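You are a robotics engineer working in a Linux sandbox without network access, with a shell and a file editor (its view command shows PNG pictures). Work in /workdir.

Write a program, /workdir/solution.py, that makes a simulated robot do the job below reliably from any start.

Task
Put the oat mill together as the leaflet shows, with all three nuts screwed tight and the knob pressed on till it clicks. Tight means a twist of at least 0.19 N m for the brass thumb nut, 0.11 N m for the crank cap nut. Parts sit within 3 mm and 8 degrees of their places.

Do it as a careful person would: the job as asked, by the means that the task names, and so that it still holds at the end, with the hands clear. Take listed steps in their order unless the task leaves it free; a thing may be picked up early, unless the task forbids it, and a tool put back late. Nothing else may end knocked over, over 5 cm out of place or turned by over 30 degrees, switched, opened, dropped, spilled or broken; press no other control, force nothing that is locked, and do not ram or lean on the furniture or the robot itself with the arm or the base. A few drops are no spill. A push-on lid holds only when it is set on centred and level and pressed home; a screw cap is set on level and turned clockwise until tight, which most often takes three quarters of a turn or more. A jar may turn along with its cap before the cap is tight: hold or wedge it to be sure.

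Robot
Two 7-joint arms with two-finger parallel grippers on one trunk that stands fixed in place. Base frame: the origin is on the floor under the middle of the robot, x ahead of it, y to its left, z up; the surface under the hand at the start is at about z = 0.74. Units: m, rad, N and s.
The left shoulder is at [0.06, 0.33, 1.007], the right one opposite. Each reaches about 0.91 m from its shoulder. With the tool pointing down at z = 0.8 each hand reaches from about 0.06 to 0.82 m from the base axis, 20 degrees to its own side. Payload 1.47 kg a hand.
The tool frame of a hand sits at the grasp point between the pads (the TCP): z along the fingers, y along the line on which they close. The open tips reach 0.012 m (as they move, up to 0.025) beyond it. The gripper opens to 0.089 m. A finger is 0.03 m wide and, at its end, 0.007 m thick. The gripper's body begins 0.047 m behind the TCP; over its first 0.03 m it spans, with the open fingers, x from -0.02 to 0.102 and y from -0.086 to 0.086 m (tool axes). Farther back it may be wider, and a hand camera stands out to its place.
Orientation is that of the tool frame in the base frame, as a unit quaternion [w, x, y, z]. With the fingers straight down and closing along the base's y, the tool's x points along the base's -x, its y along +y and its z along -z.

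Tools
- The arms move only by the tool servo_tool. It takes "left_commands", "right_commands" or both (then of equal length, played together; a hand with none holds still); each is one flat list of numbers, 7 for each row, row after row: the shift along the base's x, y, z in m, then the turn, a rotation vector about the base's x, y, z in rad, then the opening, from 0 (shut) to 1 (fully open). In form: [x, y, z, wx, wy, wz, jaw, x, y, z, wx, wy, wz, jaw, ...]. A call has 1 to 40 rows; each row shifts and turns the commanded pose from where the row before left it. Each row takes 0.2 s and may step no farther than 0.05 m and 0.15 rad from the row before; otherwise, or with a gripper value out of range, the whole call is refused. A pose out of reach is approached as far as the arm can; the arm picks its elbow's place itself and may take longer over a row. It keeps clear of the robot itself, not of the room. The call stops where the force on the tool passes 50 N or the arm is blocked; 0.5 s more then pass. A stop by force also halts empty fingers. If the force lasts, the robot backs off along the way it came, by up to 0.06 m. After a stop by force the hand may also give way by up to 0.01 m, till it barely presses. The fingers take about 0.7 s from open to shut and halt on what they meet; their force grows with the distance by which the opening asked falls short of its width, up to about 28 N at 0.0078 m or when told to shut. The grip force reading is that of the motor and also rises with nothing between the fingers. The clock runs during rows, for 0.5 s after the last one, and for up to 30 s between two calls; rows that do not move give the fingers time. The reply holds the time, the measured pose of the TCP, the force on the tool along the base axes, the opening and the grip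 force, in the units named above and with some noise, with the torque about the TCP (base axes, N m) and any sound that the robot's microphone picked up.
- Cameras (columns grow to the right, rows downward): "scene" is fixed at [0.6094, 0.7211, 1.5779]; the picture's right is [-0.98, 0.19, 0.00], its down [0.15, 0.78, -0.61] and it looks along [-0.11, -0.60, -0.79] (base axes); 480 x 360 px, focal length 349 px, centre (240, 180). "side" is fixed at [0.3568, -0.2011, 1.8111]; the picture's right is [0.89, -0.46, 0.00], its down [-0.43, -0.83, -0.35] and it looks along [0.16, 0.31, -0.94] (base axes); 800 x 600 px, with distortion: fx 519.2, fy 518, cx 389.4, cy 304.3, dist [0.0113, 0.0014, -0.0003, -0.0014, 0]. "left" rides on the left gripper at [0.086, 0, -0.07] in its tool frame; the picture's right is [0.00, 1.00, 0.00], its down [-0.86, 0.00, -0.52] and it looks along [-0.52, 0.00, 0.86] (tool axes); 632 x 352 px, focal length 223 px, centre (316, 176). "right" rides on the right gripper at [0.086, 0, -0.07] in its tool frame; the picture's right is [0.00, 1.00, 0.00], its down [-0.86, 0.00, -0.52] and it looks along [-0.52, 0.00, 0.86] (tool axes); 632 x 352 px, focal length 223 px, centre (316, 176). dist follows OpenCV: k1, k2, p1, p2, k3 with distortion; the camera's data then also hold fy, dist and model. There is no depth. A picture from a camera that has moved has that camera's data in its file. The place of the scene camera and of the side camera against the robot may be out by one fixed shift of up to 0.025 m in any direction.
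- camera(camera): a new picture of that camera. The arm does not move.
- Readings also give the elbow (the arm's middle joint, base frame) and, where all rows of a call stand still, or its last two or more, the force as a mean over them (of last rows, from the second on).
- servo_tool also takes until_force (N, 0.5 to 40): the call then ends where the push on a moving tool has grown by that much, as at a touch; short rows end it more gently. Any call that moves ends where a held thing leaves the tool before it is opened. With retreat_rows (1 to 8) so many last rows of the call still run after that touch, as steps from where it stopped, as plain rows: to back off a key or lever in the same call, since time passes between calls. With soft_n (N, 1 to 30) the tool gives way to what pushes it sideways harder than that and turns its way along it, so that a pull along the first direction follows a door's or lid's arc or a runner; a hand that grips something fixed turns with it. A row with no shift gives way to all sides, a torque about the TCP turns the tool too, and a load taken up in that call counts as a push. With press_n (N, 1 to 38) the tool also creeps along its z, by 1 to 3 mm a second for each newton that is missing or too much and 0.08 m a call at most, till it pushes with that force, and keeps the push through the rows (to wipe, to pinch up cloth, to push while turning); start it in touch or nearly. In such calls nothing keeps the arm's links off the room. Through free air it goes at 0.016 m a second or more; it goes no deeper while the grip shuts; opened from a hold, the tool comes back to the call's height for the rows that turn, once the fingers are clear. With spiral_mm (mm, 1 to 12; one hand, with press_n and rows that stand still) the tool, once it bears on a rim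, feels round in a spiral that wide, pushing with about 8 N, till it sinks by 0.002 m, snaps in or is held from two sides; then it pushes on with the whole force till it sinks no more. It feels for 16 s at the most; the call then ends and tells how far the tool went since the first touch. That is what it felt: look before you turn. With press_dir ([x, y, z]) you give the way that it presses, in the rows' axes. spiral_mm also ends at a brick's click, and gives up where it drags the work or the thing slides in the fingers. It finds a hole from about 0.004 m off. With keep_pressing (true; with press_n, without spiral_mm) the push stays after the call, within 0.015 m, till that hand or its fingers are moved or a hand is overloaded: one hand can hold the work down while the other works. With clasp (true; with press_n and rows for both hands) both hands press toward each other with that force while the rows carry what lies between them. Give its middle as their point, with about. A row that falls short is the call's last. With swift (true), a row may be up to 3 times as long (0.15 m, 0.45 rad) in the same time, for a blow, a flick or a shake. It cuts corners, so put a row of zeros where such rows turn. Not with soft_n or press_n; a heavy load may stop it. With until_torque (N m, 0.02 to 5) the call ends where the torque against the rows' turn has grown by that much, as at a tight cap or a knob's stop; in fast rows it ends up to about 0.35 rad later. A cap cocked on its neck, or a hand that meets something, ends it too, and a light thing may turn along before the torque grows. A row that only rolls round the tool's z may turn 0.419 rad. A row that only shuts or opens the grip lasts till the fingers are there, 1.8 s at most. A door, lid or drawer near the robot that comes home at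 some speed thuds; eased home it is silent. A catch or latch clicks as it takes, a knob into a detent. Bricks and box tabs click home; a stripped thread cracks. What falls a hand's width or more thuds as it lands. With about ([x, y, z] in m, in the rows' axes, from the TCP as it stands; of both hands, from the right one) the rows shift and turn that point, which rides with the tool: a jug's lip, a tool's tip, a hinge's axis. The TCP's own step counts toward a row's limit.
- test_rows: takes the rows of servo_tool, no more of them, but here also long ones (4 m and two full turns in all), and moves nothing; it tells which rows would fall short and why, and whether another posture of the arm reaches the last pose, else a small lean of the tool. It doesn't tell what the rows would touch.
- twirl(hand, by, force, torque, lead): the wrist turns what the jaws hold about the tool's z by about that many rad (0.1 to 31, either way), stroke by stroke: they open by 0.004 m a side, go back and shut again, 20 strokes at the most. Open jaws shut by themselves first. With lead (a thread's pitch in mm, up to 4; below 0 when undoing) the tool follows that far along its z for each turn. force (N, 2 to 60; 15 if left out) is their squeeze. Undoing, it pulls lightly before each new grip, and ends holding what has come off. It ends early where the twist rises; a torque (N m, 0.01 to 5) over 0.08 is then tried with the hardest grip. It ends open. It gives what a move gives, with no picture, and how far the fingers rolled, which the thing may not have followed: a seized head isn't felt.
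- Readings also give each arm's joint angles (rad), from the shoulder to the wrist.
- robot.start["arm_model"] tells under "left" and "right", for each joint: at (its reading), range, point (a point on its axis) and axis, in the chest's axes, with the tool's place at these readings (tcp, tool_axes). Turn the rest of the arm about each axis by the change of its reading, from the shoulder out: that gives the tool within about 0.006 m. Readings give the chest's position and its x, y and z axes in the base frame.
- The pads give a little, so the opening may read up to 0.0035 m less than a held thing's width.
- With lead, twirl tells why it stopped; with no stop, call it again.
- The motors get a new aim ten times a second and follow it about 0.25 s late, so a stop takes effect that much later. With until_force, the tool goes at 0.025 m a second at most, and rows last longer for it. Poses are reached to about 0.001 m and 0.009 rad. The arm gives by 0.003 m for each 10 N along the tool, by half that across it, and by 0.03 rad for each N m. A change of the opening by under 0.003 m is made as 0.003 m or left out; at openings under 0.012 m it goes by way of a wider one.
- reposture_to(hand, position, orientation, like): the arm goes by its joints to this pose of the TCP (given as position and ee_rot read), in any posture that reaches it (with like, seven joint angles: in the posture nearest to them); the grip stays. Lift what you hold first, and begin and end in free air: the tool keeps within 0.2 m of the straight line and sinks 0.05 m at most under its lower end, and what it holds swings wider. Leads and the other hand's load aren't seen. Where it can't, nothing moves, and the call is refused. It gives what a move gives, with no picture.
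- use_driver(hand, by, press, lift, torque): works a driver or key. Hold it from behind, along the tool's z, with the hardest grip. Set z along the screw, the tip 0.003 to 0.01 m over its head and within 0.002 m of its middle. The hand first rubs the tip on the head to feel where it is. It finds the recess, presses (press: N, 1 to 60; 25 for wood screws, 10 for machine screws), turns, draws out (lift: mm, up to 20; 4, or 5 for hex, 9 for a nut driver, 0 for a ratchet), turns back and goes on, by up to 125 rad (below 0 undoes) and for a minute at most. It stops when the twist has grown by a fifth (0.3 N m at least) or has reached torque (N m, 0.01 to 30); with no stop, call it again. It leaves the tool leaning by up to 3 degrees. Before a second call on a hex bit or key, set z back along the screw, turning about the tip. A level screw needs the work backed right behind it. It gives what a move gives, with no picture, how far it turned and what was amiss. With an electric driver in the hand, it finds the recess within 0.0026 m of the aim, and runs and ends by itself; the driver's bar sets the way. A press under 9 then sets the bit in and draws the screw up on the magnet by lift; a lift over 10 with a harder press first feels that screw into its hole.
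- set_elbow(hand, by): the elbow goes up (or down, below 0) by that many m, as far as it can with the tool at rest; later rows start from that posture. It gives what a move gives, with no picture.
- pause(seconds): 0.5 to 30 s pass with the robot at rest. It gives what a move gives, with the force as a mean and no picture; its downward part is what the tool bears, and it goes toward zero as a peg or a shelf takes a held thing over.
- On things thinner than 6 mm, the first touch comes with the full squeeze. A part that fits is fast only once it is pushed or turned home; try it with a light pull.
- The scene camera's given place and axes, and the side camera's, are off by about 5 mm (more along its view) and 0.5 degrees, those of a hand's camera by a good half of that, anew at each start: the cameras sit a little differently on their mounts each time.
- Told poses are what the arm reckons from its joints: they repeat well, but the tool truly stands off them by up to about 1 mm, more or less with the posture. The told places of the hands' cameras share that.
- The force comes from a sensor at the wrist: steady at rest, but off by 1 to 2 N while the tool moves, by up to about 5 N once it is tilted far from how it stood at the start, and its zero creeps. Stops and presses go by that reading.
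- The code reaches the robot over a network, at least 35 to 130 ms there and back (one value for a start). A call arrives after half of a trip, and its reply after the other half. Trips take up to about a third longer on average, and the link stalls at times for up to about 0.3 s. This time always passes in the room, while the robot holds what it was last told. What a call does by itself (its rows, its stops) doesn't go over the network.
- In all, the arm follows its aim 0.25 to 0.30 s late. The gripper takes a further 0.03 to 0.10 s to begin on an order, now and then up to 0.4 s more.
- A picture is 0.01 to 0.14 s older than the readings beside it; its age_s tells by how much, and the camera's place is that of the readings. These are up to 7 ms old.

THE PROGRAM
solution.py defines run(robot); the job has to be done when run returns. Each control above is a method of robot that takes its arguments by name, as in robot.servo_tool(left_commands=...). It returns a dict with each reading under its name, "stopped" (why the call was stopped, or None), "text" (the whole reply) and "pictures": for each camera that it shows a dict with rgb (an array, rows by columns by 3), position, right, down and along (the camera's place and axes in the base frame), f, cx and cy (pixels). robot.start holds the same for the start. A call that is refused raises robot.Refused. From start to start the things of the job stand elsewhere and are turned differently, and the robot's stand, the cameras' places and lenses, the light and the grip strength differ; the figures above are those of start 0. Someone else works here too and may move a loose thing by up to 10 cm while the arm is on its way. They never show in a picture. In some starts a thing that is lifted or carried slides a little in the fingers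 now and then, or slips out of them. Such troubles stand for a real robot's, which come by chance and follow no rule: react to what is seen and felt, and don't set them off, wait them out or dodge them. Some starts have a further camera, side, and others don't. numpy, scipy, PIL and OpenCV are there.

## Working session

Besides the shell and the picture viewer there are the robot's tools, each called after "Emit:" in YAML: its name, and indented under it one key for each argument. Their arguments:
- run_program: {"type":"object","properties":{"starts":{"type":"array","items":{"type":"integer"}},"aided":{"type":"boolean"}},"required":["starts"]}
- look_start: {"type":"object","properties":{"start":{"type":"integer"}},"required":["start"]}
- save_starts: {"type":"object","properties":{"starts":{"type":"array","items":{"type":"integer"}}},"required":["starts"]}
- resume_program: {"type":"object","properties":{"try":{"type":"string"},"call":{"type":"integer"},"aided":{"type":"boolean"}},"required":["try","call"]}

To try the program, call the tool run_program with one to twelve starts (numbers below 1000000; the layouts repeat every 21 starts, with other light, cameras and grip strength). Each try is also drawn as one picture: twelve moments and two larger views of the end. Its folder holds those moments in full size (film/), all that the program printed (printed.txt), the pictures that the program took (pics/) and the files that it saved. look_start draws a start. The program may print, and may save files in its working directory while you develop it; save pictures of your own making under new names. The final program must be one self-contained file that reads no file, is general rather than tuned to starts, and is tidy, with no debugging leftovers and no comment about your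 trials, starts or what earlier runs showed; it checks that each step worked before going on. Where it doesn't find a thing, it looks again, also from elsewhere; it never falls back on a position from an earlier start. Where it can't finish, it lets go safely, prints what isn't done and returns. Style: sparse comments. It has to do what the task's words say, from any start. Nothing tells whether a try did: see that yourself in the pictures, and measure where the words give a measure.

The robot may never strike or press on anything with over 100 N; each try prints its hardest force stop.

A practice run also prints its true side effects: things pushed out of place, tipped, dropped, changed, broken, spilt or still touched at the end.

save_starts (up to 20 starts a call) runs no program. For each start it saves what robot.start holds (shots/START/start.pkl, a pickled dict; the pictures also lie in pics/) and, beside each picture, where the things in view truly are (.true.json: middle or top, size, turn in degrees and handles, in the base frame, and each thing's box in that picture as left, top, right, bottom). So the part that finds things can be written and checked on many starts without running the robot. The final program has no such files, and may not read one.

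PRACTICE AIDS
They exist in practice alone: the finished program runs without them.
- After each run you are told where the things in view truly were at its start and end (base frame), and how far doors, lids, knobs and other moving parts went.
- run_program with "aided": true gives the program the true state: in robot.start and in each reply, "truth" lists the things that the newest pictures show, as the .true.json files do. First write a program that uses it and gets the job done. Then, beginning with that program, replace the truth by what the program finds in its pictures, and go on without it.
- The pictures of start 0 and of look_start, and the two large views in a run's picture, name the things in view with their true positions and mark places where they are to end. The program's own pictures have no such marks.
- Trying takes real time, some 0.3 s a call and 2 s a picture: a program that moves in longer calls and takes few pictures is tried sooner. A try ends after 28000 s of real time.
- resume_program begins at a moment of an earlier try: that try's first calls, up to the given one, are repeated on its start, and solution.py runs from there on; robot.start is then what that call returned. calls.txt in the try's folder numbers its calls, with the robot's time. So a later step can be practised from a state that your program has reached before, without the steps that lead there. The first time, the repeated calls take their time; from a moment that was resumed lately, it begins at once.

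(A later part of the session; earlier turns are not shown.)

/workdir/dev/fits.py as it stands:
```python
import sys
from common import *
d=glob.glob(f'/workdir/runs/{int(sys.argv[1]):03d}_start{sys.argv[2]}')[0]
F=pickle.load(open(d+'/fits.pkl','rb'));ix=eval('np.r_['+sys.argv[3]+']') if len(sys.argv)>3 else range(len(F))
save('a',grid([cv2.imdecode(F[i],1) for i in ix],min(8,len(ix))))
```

```bash
cd /workdir && f=runs/021_start23/log.txt; sed -n '/^STEP 1 /,/^STEP 2 /p' $f | cut -c1-175; sed -n '/^STEP 7 /,/^Trace/p' $f | cut -c1-175 | head -22; grep '^  here' $f | awk '{print $2,$3,$(NF-1),$NF}' | tr '\n' ';'; cd dev; python fits.py 21 23 0:54
```

```text
STEP 1 flour sieve call 112
PLAN flour sieve [765.3 224.9 745.9 yaw -75.7 lean 13.1@-0] cost 6.1 left pitch 15 w 54+16  cpu 83
  #113 182s l servo 3 [0. 0. 0.]  -> [633.7 -59.6 833.3] F [-0.1  0.   0.2] w88.8  
  #114 184s l servo 6 [ -7.1   5.8 124.5]  -> [626.5 -53.7 958.3] F [-0.1 -0.5  0.2] w88.8  
  #115 186s l repos  -> [740.8 177.3 959.2] F [0.  0.  0.1] w88.8  
  #116 188s l servo 6 [  19.5   -4.4 -122.4]  -> [760.1 172.3 835.7] F [-0.2 -0.1  0.4] w88.8  
  #118 189s l servo 2 [-0.4 -0.3 -0.2]  -> [759.9 172.4 835.6] F [0.  0.1 0. ] w88.8  
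  #119 191s l servo 6 [ -7.5 100.    2.1]  -> [752.6 272.3 837.5] F [0.  0.2 0.1] w88.8  
  #121 192s l servo 3 [0. 0. 0.]  -> [752.6 272.2 837.6] F [-0.   0.1  0.2] w69.9  
  #122 194s l servo 2 [-0.  -0.1 -0.2]  -> [752.6 272.2 837.6] F [-0.1  0.1  0.2] w69.9  
  #123 195s l servo 3 [  3.9 -49.8  -0.7]  -> [755.8 222.2 836.6] F [0.  0.1 0.2] w69.9  
  here spacer post pick [33, 34] 1.16 0.6 
  here spacer post pick [33, 34, 35] 1.19 0.9 
  here flour sieve pick [33, 34, 35] 1.25 0.2 
  fit7 pick flour sieve v[33, 34, 35] [765.5 224.9 746.0 yaw -75.7 lean 12.8@0] moved [0.1 0.  0.1] [-0.1 -0.3  0. ] ag 0.55
  #125 196s l servo 1 [  0.5   0.6 -20. ]  -> [756.8 223.1 815.9] F [-0.3 -0.3 -0.3] w69.9  
  #126 199s l servo 12 [  1.5   0.8 -40. ] {'until_force': 6} -> [758.3 224.4 777.3] F [ 0.1 -0.1  0.4] w69.9  
  fit8 pick flour sieve v[33, 34, 35, 36] [765.5 224.9 745.9 yaw -75.7 lean 12.7@0] moved [ 0.1 -0.  -0.1] [ 0.  -0.1 -0. ] ag 0.49
  #128 201s l servo 3 [0. 0. 0.]  -> [758.1 224.3 777.3] F [0.  0.  0.3] w53.6  
  #129 203s l servo 7 [ 0.  0. 30.]  -> [758.1 223.8 807.4] F [-0.1  0.1 -0.1] w53.6  
  fit9 check_load flour sieve v[37] [-6.7 0.1 31.6 yaw -100.0 lean 165.2@-180] moved [-0.4  0.1 -0.1] [-0.   0.  -0.2] ag 0.41
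  #131 206s l servo 10 [-30.1   4.5 200.4]  -> [ 727.8  228.1 1007.3] F [0.1 0.1 0.1] w53.6  
  #132 208s l repos  -> [ 617.7 -109.2 1008.6] F [0.4 0.3 0.1] w53.6  
  #133 210s l servo 3 [  0.    0.  -32.4]  -> [ 617.3 -110.1  975.6] F [0.4 0.2 0.1] w53.6  
  #135 211s l servo 2 [ 0.  -0.2 25. ]  -> [ 617.  -110.5 1000.7] F [0.4 0.1 0.1] w53.6  
  #136 213s l servo 6 [  0.7 100.2   0. ]  -> [ 618.   -10.  1000.2] F [ 0.9  0.  -0.1] w53.6  
  #137 214s l servo 3 [  0.   0. -25.]  -> [617.7 -10.7 975.4] F [0.1 0.2 0.1] w53.6  
  fit10 check_load flour sieve v[39] [-6.7 0.1 31.6 yaw -100.0 lean 165.2@-180] moved [-0.  0.  0.] [-0. -0. -0.] ag 0.44
  fit11 locate flour cup v[38, 39] [633.1 -61.0 769.2 yaw 109.9 lean 0.0@148] moved [ 1. -1.  0.] [-0. -0. -0.] ag 0.56
  #139 215s l servo 2 [-0.3 -0.8 22. ]  -> [617.2 -11.1 997.9] F [0.2 0.2 0. ] w53.6  
  #140 217s l servo 4 [  0.9 -50.3   0. ]  -> [618.5 -61.6 996.5] F [0.3 0.3 0. ] w53.6  
  #141 219s l servo 8 [   0.    0. -150.]  -> [618.7 -61.  846.8] F [0.3 0.2 0.4] w53.6  
  sunk flour sieve 68.7 for 69
  fit12 check_load flour sieve v[40] [-6.8 0.1 31.7 yaw -100.0 lean 165.2@-180] moved [-0.1 -0.   0. ] [ 0. -0.  0.] ag 0.45
  fit13 locate flour cup v[38, 39, 40] [633.3 -61.0 769.2 yaw 109.9 lean 0.0@143] moved [ 0.2 -0.1  0. ] [-0. -0. -0.] ag 0.48
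  #143 220s l servo 1 [ 0.1 -0.1 -0.3]  -> [618.8 -61.3 847.8] F [0.4 0.3 0.2] w53.6  
  #144 223s l servo 13 [  0.    0.  -15.8] {'until_force': 4} -> [618.6 -61.8 831.7] F [0.2 0.1 0.1] w53.6  
  sunk flour sieve 53.7 for 54.0
  sunk flour sieve 53.7 for 59.0
  #145 225s l servo 7 [ 0.   0.  -5.7] {'until_force': 4} -> [618.5 -62.1 829.9] F [0.3 0.2 0.5] w53.6 {'stopped': "stopped in row 6 (left hand): touch; the commanded pose now
  sunk flour sieve 51.9 for 48.0
  #146 226s l servo 3 [0. 0. 0.]  -> [618.5 -62.1 829.9] F [0.2 0.2 0.3] w62.8  
  #147 228s l servo 5 [ 0.  0. 30.]  -> [619.  -62.1 860.5] F [0.4 0.5 0.2] w62.8  
  here flour sieve insert [41] 1.43 1.2 
STEP 2 spacer post call 148
STEP 7 ring burr call 330
PLAN ring burr [452.0 144.7 749.0 yaw 157.1 lean 0.0@-117] cost 5.5 left pitch 60 w 44+16  cpu 138
  #331 546s l servo 3 [0. 0. 0.]  -> [ 359.8  370.  1087.4] F [0.1 0.1 0.1] w60.5  
  #332 547s r servo 5 [-0.1  0.6 75. ]  -> [631.2 -71.2 982.1] F [-0.9 -0.5  0.9] w26.9  
  #333 550s r repos  -> [ 359.7 -290.  1087.3] F [-0.5  0.2  0.1] w26.9  
  #334 551s l servo 2 [-0.1  0.2  0.2]  -> [ 359.8  370.  1087.4] F [ 0.2  0.1 -0.1] w60.5  
  #335 554s l repos  -> [476.8 203.5 813. ] F [-1.  -0.5  0.5] w60.5  
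  here ring burr pick [87] 1.07 0.8 
  fit52 pick ring burr v[87] [451.5 145.2 749.0 yaw 157.0 lean 0.0@41] moved [-0.6  0.5 -0. ] [-0.   0.  -0.1] ag 0.62
  #337 556s l servo 1 [ -7.3 -15.5 -10. ]  -> [470.1 188.8 803. ] F [-0.4 -0.6  0.5] w60.5  
  #338 558s l servo 12 [-13.5 -31.9 -20. ] {'until_force': 6} -> [456.5 156.3 782.9] F [-0.7 -0.5  0.6] w60.5  
  fit53 pick ring burr v[87, 88] [451.5 145.1 749.0 yaw 157.0 lean 0.0@55] moved [ 0.1 -0.   0. ] [-0.  0. -0.] ag 0.50
  #340 560s l servo 3 [0. 0. 0.]  -> [456.5 156.6 782.6] F [-0.8 -0.6  0.5] w43.9  
  #341 562s l servo 7 [ 0.  0. 30.]  -> [456.9 156.4 813. ] F [-0.8 -0.7 -0.8] w43.9  
  fit54 check_load ring burr v[89] [-24.2 -0.1 28.5 yaw 90.0 lean 119.9@-0] moved [ 0.4 -0.1 -0. ] [-0.  0.  0.] ag 0.45
  SLID ring burr 2
  #343 566s l servo 11 [  0.7  -0.1 225.3]  -> [ 457.1  156.5 1038.3] F [-0.7 -0.5 -0.9] w43.9  
PRINT Trying again: the robot refused a move (it found no way there; nothing moved).
STEP 7 ring burr call 344
Traceback (most recent call last):
spacer post 1.18 0.6;spacer post 1.22 1.1;flour cup 1.55 1.0;flour cup 1.34 1.0;spacer post 1.16 0.6;spacer post 1.19 0.9;flour sieve 1.25 0.2;flour sieve 1.43 1.2;spacer post 1.12 0.4;bridge pick 0.95 0.8;spacer post 0.98 0.3;bridge pick 1.18 0.9;burr deck 1.22 0.2;burr deck 1.10 0.4;axle pick 1.43 0.3;cone burr 1.24 0.5;axle insert 1.39 0.5;thumb nut 1.27 0.1;bridge take_stock 1.09 0.2;thumb nut 1.18 0.4;thumb nut 1.25 0.5;cap nut 1.08 0.5;crank take_stock 0.96 0.4;knob take_stock 1.21 0.4;cone burr 1.26 0.4;cone burr 0.98 0.2;ring burr 1.07 0.8;
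```

View /workdir/v/a.png

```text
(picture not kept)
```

```bash
cd /workdir; ls; ls src dev runs; wc -l src/*; cat mk.sh
```

```text
__pycache__
dev
mk.sh
pics
runs
shots
solution.py
src
start0
v
dev:
ba.py
ba2.py
cache_b18_0.pkl
cache_b18_1.pkl
cache_b18_10.pkl
cache_b18_11.pkl
cache_b18_2.pkl
cache_b18_3.pkl
cache_b18_4.pkl
cache_b18_5.pkl
cache_b18_6.pkl
cache_b18_7.pkl
cache_b18_8.pkl
cache_b18_9.pkl
cal18.pkl
common.py
d1.py
draw.py
e1.py
e2.py
e3.py
ed.py
explib.py
f1.py
f2.py
fits.py
found18.pkl
hook.py
lib.py
p1.py
prep.py
q.py
q2.py
t1.py
t2.py
t3.py
t4.py
t5.py
true18.pkl
vs.py
world21.py

runs:
003_start4
004_start0
005_start0
006_start0
007_start0
008_start0
008_start16
008_start3
008_start4
008_start6
008_start7
009_start21
010_start21
011_start21
012_start21
013_start21
014_start21
015_start21
016_start21
017_start21
018_start0
018_start1
018_start10
018_start11
018_start2
018_start3
018_start4
018_start5
018_start6
018_start7
018_start8
018_start9
019_start4
020_start22
020_start23
020_start29
021_start23

src:
10_geometry.py
15_hand.py
20_shapes.py
30_view.py
35_calibrate.py
40_kin.py
41_arm.py
50_bench.py
60_find.py
70_plan.py
80_job.py
90_mill.py
  111 src/10_geometry.py
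   60 src/15_hand.py
  215 src/20_shapes.py
  182 src/30_view.py
   66 src/35_calibrate.py
   51 src/40_kin.py
  123 src/41_arm.py
  171 src/50_bench.py
  209 src/60_find.py
  160 src/70_plan.py
  211 src/80_job.py
  265 src/90_mill.py
 1824 total
#!/bin/sh
# usage: mk.sh [dev files]  -> solution.py
cd /workdir; cat src/*.py > solution.py; for f in "$@"; do echo >> solution.py; cat dev/$f.py >> solution.py; done; python -m py_compile solution.py
```

```bash
cd /workdir; cat src/10_geometry.py src/15_hand.py src/20_shapes.py
```

```text
"""Assembles the oat mill: finds the parts with the hand cameras and fits them in the leaflet's order."""
import collections
import contextlib
import copy
import functools
import itertools

import cv2
import numpy as np
from scipy import ndimage
from scipy.optimize import least_squares
from scipy.spatial import cKDTree
from scipy.spatial.transform import Rotation

MM = 1e-3
DEG = np.pi / 180
EX, EY, EZ = np.eye(3)
DOWN = np.diag([-1.0, 1.0, -1.0])
inv = np.linalg.inv


class Trouble(Exception):
    """A step did not work out; it may be tried again."""


# Geometry

def rot(vector):
    return Rotation.from_rotvec(np.array(vector, float)).as_matrix()


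def rotvec(R):
    return Rotation.from_matrix(np.array(R[..., :3, :3])).as_rotvec()


def frame(p=(0, 0, 0), R=np.eye(3)):
    p, R = np.asarray(p, float), np.asarray(R)
    T = np.zeros(np.broadcast_shapes(p.shape[:-1], R.shape[:-2]) + (4, 4))
    T[..., :3, :3], T[..., :3, 3], T[..., 3, 3] = R[..., :3, :3], p, 1
    return T


def spin(angle):
    return frame(R=rot(np.multiply.outer(angle, EZ)))


def apply(T, points):
    return np.asarray(points) @ T[:3, :3].T + T[:3, 3]


def apply_all(Ts, points):
    return points @ Ts[:, :3, :3].transpose(0, 2, 1) + Ts[:, None, :3, 3]


def shifted(T, by):
    return frame(T[..., :3, 3] + by, T)


def turned(T, vector, about):
    R = rot(vector)
    return frame(about - R @ about, R) @ T


def norm(v):
    return np.linalg.norm(v, axis=-1)


def unit(v):
    return v / np.maximum(norm(v), 1e-12)[..., None]


def dot(a, b):
    return (a * b).sum(-1)


def wrap(angle, period=2 * np.pi):
    return (angle + period / 2) % period - period / 2


def circle(step):
    return np.arange(0, 360, step) * DEG


def heading(angle):
    return np.stack([np.cos(angle), np.sin(angle), np.zeros_like(angle)], -1)


def bearing(v):
    return np.arctan2(v[..., 1], v[..., 0])


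def swing(a, b):
    """Rotation vector of the shortest turn from direction a to direction b."""
    axis = np.cross(a, b)
    return unit(axis) * np.arctan2(norm(axis), dot(a, b))[..., None]


def lean(T):
    return np.arccos(np.clip(T[..., 2, 2], -1, 1))


def is_near(A, B, distance):
    return norm((A - B)[:3, 3]) + 0.05 * norm(rotvec(A @ inv(B))) < distance


def line(A, B, step):
    """Poses along the straight way from A to B, without A."""
    shift, turn = (B - A)[:3, 3], rotvec(B @ inv(A))
    count = int(np.ceil(max(norm(shift) / step, norm(turn) / min(0.12, 15 * step), 1)))
    share = np.arange(1, count + 1)[:, None] / count
    return frame(A[:3, 3] + share * shift, rot(share * turn) @ A[:3, :3])


# The hand, in its tool frame

FULL_OPENING = 0.0887
FINGERTIPS = (0, 1, 4, 5)


def fingertip(width):
    """How far the tips reach beyond the tool's origin; they swing on links as they shut."""
    return np.sqrt(0.055 ** 2 - (0.0355 - (FULL_OPENING - width) / 2) ** 2) - 0.030


def finger_outline(width):
    """Points and tangents along the edges that the fingertips show to the hand's camera."""
    sides = np.array([[[-10, 0, -2.1], [9, 0, -2.1]], [[-14.3, 0, -33], [-14.3, 0, -8]],
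                      [[15, 3.5, -2.2], [15, 5.5, -2.2]], [[15, 7.45, -5], [15, 7.45, -16]]])
    sides = sides * MM + [0, width / 2, fingertip(width)]
    first, last = np.r_[sides, sides * [1, -1, 1]].transpose(1, 0, 2)
    return np.concatenate(np.linspace(first, last, 12, axis=1)), np.repeat(unit(last - first), 12, 0)


def hand_boxes(width):
    h, t = width / 2 / MM, fingertip(width) / MM
    finger = np.array([[[-15.5, h, t - 10], [15.5, h + 7, t]],
                       [[-15.5, h, t - 40], [15.5, h + 12, t - 10]],
                       [[-14, h, t - 70], [14, h + 26, t - 40]],
                       [[-8, h, -90], [8, min(h + 53, 87), t - 52]]])
    body = [[[-22, -54, -60], [22, 54, -47]], [[-26, -54, -77], [26, 54, -60]], [[-32, -54, -100], [32, 54, -77]],
            [[-40, -54, -190], [40, 54, -100]], [[-60, -17, -130], [80, 17, -80]], [[70, -17, -104], [114, 17, -65]],
            [[-55, -55, -290], [55, 55, -190]]]
    return np.concatenate([finger, np.sort(finger * [1, -1, 1], axis=1), body]) * MM


def swept_boxes(shut, opened):
    a, b = hand_boxes(shut), hand_boxes(opened)
    return np.stack([np.minimum(a, b)[:, 0], np.maximum(a, b)[:, 1]], 1)


def box_corners(boxes):
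    return np.array([corner for box in boxes for corner in itertools.product(*box.T)])


def box_gaps(Ts, boxes, points, enough):
    """For each pose of the boxes, their least distance from the points; that of the fingertips counts double."""
    gaps = np.full(len(Ts), float(enough))
    low, high = boxes[:, 0].min(0) - enough, boxes[:, 1].max(0) + enough
    for first in range(0, len(Ts), 72):
        batch = Ts[first:first + 72]
        corners = apply_all(batch, box_corners(boxes))
        near = points[((points > corners.min((0, 1)) - enough) & (points < corners.max((0, 1)) + enough)).all(1)]
        back = np.float32(inv(batch))
        local = back[:, :3, :3] @ np.float32(near.T) + back[:, :3, 3:]
        owner, index = np.nonzero(((local > np.float32(low)[:, None]) & (local < np.float32(high)[:, None])).all(1))
        local = np.ascontiguousarray(local[owner, :, index].T)
        for k, (a, b) in enumerate(np.float32(boxes[..., None])):
            distance = (abs(local - (a + b) / 2) - (b - a) / 2).max(0) * (2 if k in FINGERTIPS else 1)
            close = distance < enough
            np.minimum.at(gaps, first + owner[close], np.float64(distance[close]))
    return gaps


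# Shapes; their measures are given in millimetres

class Outline:
    """A closed polygon, listed counter-clockwise."""

    def __init__(self, corners):
        self.corners = np.array(corners, float)
        self.sides = np.roll(self.corners, -1, 0) - self.corners
        self.sharp = dot(unit(self.sides), unit(np.roll(self.sides, 1, 0))) < np.cos(32 * DEG)
        self.origin = self.corners.min(0) - 1
        cells = np.int32(np.round((self.corners - self.origin) * 10))
        self.raster = cv2.fillPoly(np.zeros(cells.max(0) + 10, np.uint8), [cells[:, ::-1].copy()], 1) > 0

    def holds(self, a, b):
        return self.raster[tuple(np.clip(np.int32((v - o) * 10 + 0.5), 0, n - 1)
                                 for v, o, n in zip((a, b), self.origin, self.raster.shape))]

    def walk(self, step):
        lengths = norm(self.sides)
        at = spread(0, lengths.sum(), step)
        side = np.searchsorted(np.cumsum(lengths), at)
        share = 1 - (np.cumsum(lengths)[side] - at) / lengths[side]
        return self.corners[side] + share[:, None] * self.sides[side], unit(self.sides[side])


def spread(low, high, step):
    count = max(1, round((high - low) / step))
    return low + (np.arange(count) + 0.5) * (high - low) / count


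class Lathe:
    """A solid of revolution about a vertical axis through (x, 0)."""

    def __init__(self, profile, x=0.0, cut=False):
        self.profile, self.x, self.cut = Outline(profile), x, cut
        self.high = self.profile.corners[:, 1].max()

    def holds(self, x, y, z):
        return self.profile.holds(np.hypot(x - self.x, y), z)

    def creases(self, step):
        for r, z in self.profile.corners[self.profile.sharp & (self.profile.corners[:, 0] > 0)]:
            angle = spread(0, 2 * np.pi, min(step / r, 0.6))
            yield np.c_[r * heading(angle) + [self.x, 0, z], heading(angle + np.pi / 2)]

    def flanks(self, step):
        at, along = self.profile.walk(step)
        outward = (along[:, 1] > 0.2) & (not self.cut)
        return np.c_[np.full(len(at), self.x) * MM, at * MM, along][outward]


class Prism:
    def __init__(self, outline, low, high, cut=False):
        self.outline, self.low, self.high, self.cut = Outline(outline), low, high, cut

    def holds(self, x, y, z):
        return self.outline.holds(x, y) & (z >= self.low - 0.01) & (z <= self.high + 0.01)

    def creases(self, step):
        at, along = self.outline.walk(step)
        for z in (self.low, self.high):
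            yield np.c_[at, np.full(len(at), z), along, np.zeros(len(at))]
        for x, y in self.outline.corners[self.outline.sharp]:
            yield np.array([[x, y, z, 0, 0, 1] for z in spread(self.low, self.high, step)])

    def flanks(self, step):
        return np.zeros((0, 5))


def tube(inner, outer, low, high, **options):
    return Lathe([(inner, low), (outer, low), (outer, high), (inner, high)], **options)


def block(x0, x1, half, low, high, **options):
    return Prism([(x0, -half), (x1, -half), (x1, half), (x0, half)], low, high, **options)


def rounded(x0, x1, half, radius, low, high):
    y = half - radius
    centres = [(x1 - radius, y), (x0 + radius, y), (x0 + radius, -y), (x1 - radius, -y)]
    arcs = [centre + radius * heading((k + np.linspace(0, 1, 7)) * np.pi / 2)[:, :2] for k, centre in enumerate(centres)]
    return Prism(np.concatenate(arcs), low, high)


def hexagon(across_flats, low, high, **options):
    return Prism(across_flats / 3 ** 0.5 * heading(np.arange(30, 360, 60) * DEG)[:, :2], low, high, **options)


class Shape:
    """A part: its edges to match against pictures and its bulk for hiding and clearance."""

    def __init__(self, name, pieces, grip=None, period=0, step=1.2, opaque=True):
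        self.name, self.pieces, self.grip, self.opaque = name, pieces, grip, opaque
        self.period, self.step = period * DEG, step * MM
        creases = np.concatenate([edge for piece in pieces for edge in piece.creases(step)])
        around = np.array([self.holds(*(creases[:, :3] + d).T) for d in itertools.product((-0.3, 0.3), repeat=3)])
        creases = creases[around.any(0) & ~around.all(0)]
        self.creases, self.tangents = creases[:, :3] * MM, creases[:, 3:]
        self.flanks = np.concatenate([piece.flanks(step) for piece in pieces])
        self.box = np.array([self.creases.min(0), self.creases.max(0)])
        self.box[1, 2] = max(piece.high for piece in pieces) * MM
        self.centre, self.height = self.box.mean(0), self.box[1, 2]
        self.long = self.box[1, 0] > 2 * self.box[1, 1]
        self.radius = norm(self.creases - self.centre).max()
        self.cell = self.step / 3
        self.origin = self.box[0] - 2 * self.cell
        axes = [np.arange(low, high + 3 * self.cell, self.cell) for low, high in zip(self.origin, self.box[1])]
        solid = self.holds(*[axis / MM for axis in np.ix_(*axes)])
        self.core = ndimage.minimum_filter(solid, 2, origin=-1)
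        skin = np.argwhere(solid & ~ndimage.binary_erosion(solid)) * self.cell + self.origin
        self.skin = np.r_[thin_out(self.creases, 2 * MM), thin_out(skin, max(4, step) * MM)]
        ways = unit(np.random.default_rng(0).normal(size=(300, 3)))
        self.hull = thin_out(self.skin[(ways @ self.skin.T).argmax(1)], self.radius / 8)
        self.bulk = thin_out(np.argwhere(ndimage.binary_erosion(solid)) * self.cell + self.origin, self.radius / 4)

    def holds(self, x, y, z):
        inside = False
        for piece in self.pieces:
            inside = inside & ~piece.holds(x, y, z) if piece.cut else inside | piece.holds(x, y, z)
        return inside

    def hides(self, points, eye):
        rays = unit(eye - points)
        near, far = ray_spans(points, rays, self.box[None])
        near, far = np.maximum(near[:, 0], 1.5 * self.cell), far[:, 0]
        hidden = (far > near) & self.opaque
        if hidden.any():
            depth = near[hidden, None] + np.arange(0, (far - near).max(), 2 * self.cell)
            cells = np.int32((points[hidden, None] + depth[..., None] * rays[hidden, None] - self.origin) / self.cell)
            index = np.ravel_multi_index(cells.transpose(2, 0, 1), self.core.shape, mode="clip")
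            hidden[hidden] = self.core.ravel()[index].any(1)
        return hidden

    def edges(self, eye):
        """Points and tangents of the creases and outlines that are seen from eye."""
        x, r, z, dr, dz = self.flanks.T
        cosine = (r + dr / dz * (eye[2] - z)) / np.hypot(eye[0] - x, eye[1])
        x, r, z, dr, dz, cosine = np.tile(np.c_[self.flanks, cosine][abs(cosine) < 1], (2, 1)).T
        out = heading(np.arctan2(eye[1], eye[0] - x) + np.arccos(cosine) * np.repeat([1, -1], len(x) // 2))
        points = np.r_[self.creases, r[:, None] * out + np.c_[x, 0 * x, z]]
        tangents = np.r_[self.tangents, dr[:, None] * out + dz[:, None] * EZ]
        seen = ~self.hides(points + np.r_[0 * self.creases, out * self.cell], eye)
        return points[seen], tangents[seen]


def thin_out(points, cell):
    points = points[np.random.default_rng(0).permutation(len(points))]
    keys = np.floor(points / cell) @ [1, 1e4, 1e8]
    return points[np.unique(keys, return_index=True)[1]]


def ray_spans(starts, rays, boxes):
    """Where each ray enters and leaves each box."""
    scale = 1 / np.where(rays == 0, 1e-12, rays)[:, None]
    a, b = (boxes[:, 0] - starts[:, None]) * scale, (boxes[:, 1] - starts[:, None]) * scale
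    return np.minimum(a, b).max(2), np.maximum(a, b).min(2)


class Grip:
    """Where the pads may bear on a part: all round it, or on flats that face the given bearings."""

    def __init__(self, width, low, high, flats=(), offsets=(0,), at=np.eye(4)):
        self.width, self.low, self.high, self.flat, self.offsets = width * MM, low, high, bool(flats), offsets
        self.frame = at
        self.yaws = (np.array(flats or range(0, 360, 10)) - 90) * DEG


ROD_X, PIN_X = 66, 75
SIDES = (90, 270)
ROD_HOLES = [tube(0, 3.6, 0, 12, x=x, cut=True) for x in (-ROD_X, ROD_X)]
RODS = [Lathe([(0, 19), (3, 19), (2.8, 168), (0, 168)], x=x) for x in (-ROD_X, ROD_X)]

BOARD = Shape("board", [block(-360, 360, 160, -9, 0)], period=180, step=6)
PEG = Shape("peg", [tube(0, 2.5, 0, 16)])
HOLDER = Shape("axle holder", [tube(3.3, 14, 0, 12)])
REST = Shape("crank rest", [block(-7, 7, 20, 0, 20)], period=180, step=2)
FIXTURES = [(HOLDER, 165, 95), (REST, 242, -95)] + [(PEG, -150 - 55 * k, 95) for k in range(4)]
CARD = Shape("leaflet", [Prism([(0, 0), (154, 0), (154, 267)], -214, 214)], period=360, step=12, opaque=False)

BASE = Shape("base", [rounded(-95, 95, 50, 12, 0, 19), tube(28.5, 32, 19, 22), *RODS], period=180, step=3)
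CUP = Shape("flour cup", [Lathe([(0, 0), (27, 0), (27, 37), (24.5, 37), (24.5, 2), (0, 2)])],
            Grip(54, 8, 37), step=2)
SIEVE = Shape("flour sieve", [Lathe([(0, 0), (23.5, 0), (23.5, 5), (27, 5), (27, 18), (24.4, 18), (20, 6), (20, 1), (0, 1)])],
              Grip(54, 5, 18), step=2)
POST = Shape("spacer post", [tube(3.6, 9, 0, 56)], Grip(18, 10, 56))
DECK = Shape("burr deck", [tube(23, 27, 12, 20), block(-28, 28, 4.2, 12, 20, cut=True), block(-82, 82, 28, 0, 12),
                           tube(0, 17.5, 0, 12, cut=True), block(-1.5, 1.5, 18, 8, 12), tube(0, 7, 0, 12),
                           tube(0, 3.3, 0, 12, cut=True), *ROD_HOLES],
             Grip(56, 0, 12, SIDES, (0, -14, 14, -28, 28)), 180, 2)
AXLE = Shape("axle", [tube(0, 3, 0, 12), tube(0, 7, 12, 15), hexagon(8, 15, 101.5), tube(0, 2.6, 101.5, 113)],
             Grip(8, 60, 101, range(0, 360, 60)), 60, 1.5)
CONE = Shape("cone burr", [Lathe([(0, 0), (14, 0), (14, 3), (9.3, 16), (8.8, 17), (8.8, 28), (0, 28)]),
                           hexagon(8.6, 0, 28, cut=True)], Grip(17.6, 17, 28), 60, 1)
RING = Shape("ring burr", [block(-27, 27, 3, 0, 6), Lathe([(0, 0), (22, 0), (22, 21), (21, 22), (0, 22)]),
                           tube(0, 14.7, 0, 22, cut=True)], Grip(44, 6, 21), 180)
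HOPPER = Shape("hopper", [tube(22.6, 26.4, 0, 15.6), Lathe([(22.6, 16.2), (26.4, 16.2), (28.5, 42), (25.8, 42)])],
               Grip(57, 28, 42), step=2, opaque=False)
BRIDGE = Shape("bridge", [block(-82, 82, 12, 0, 12), tube(0, 8.5, 0, 12), tube(0, 5.2, 0, 12, cut=True), *ROD_HOLES],
               Grip(24, 0, 12, SIDES, (0, -14, 14, -28, 28, -42, 42)), 180, 2)
NUT = Shape("thumb nut", [Lathe([(3, 0), (6, 0), (6, 5.5), (12.7, 6.2), (12.9, 11), (12.6, 16), (3, 16)])],
            Grip(26, 6, 15.5))
CRANK = Shape("crank", [tube(0, 9, 0, 24), rounded(3, 81, 6, 5.9, 20, 24), tube(0, 2.5, 24, 40, x=PIN_X),
                        hexagon(8.6, 0, 24, cut=True)], Grip(18, 0, 24, SIDES), 360)
CAP = Shape("cap nut", [Lathe([(3, 0), (12, 0), (12, 12.6), (8.5, 16), (4.5, 17.5), (0, 18), (0, 12), (3, 12)])],
            Grip(24, 0, 12))
KNOB = Shape("knob", [Lathe([(2.7, 0), (10.5, 0), (10.5, 17.5), (12.3, 22.5), (13, 29.5), (7, 34), (0, 34), (0, 16), (2.7, 16)])],
             Grip(26, 22, 32))
PIN_GRIP = Grip(5, 25, 40, at=frame(PIN_X * MM * EX))
REVERSIBLE = (POST, BRIDGE)


def reversed_pose(shape, T):
    return turned(T, np.pi * T[:3, 0], apply(T, shape.centre))
```

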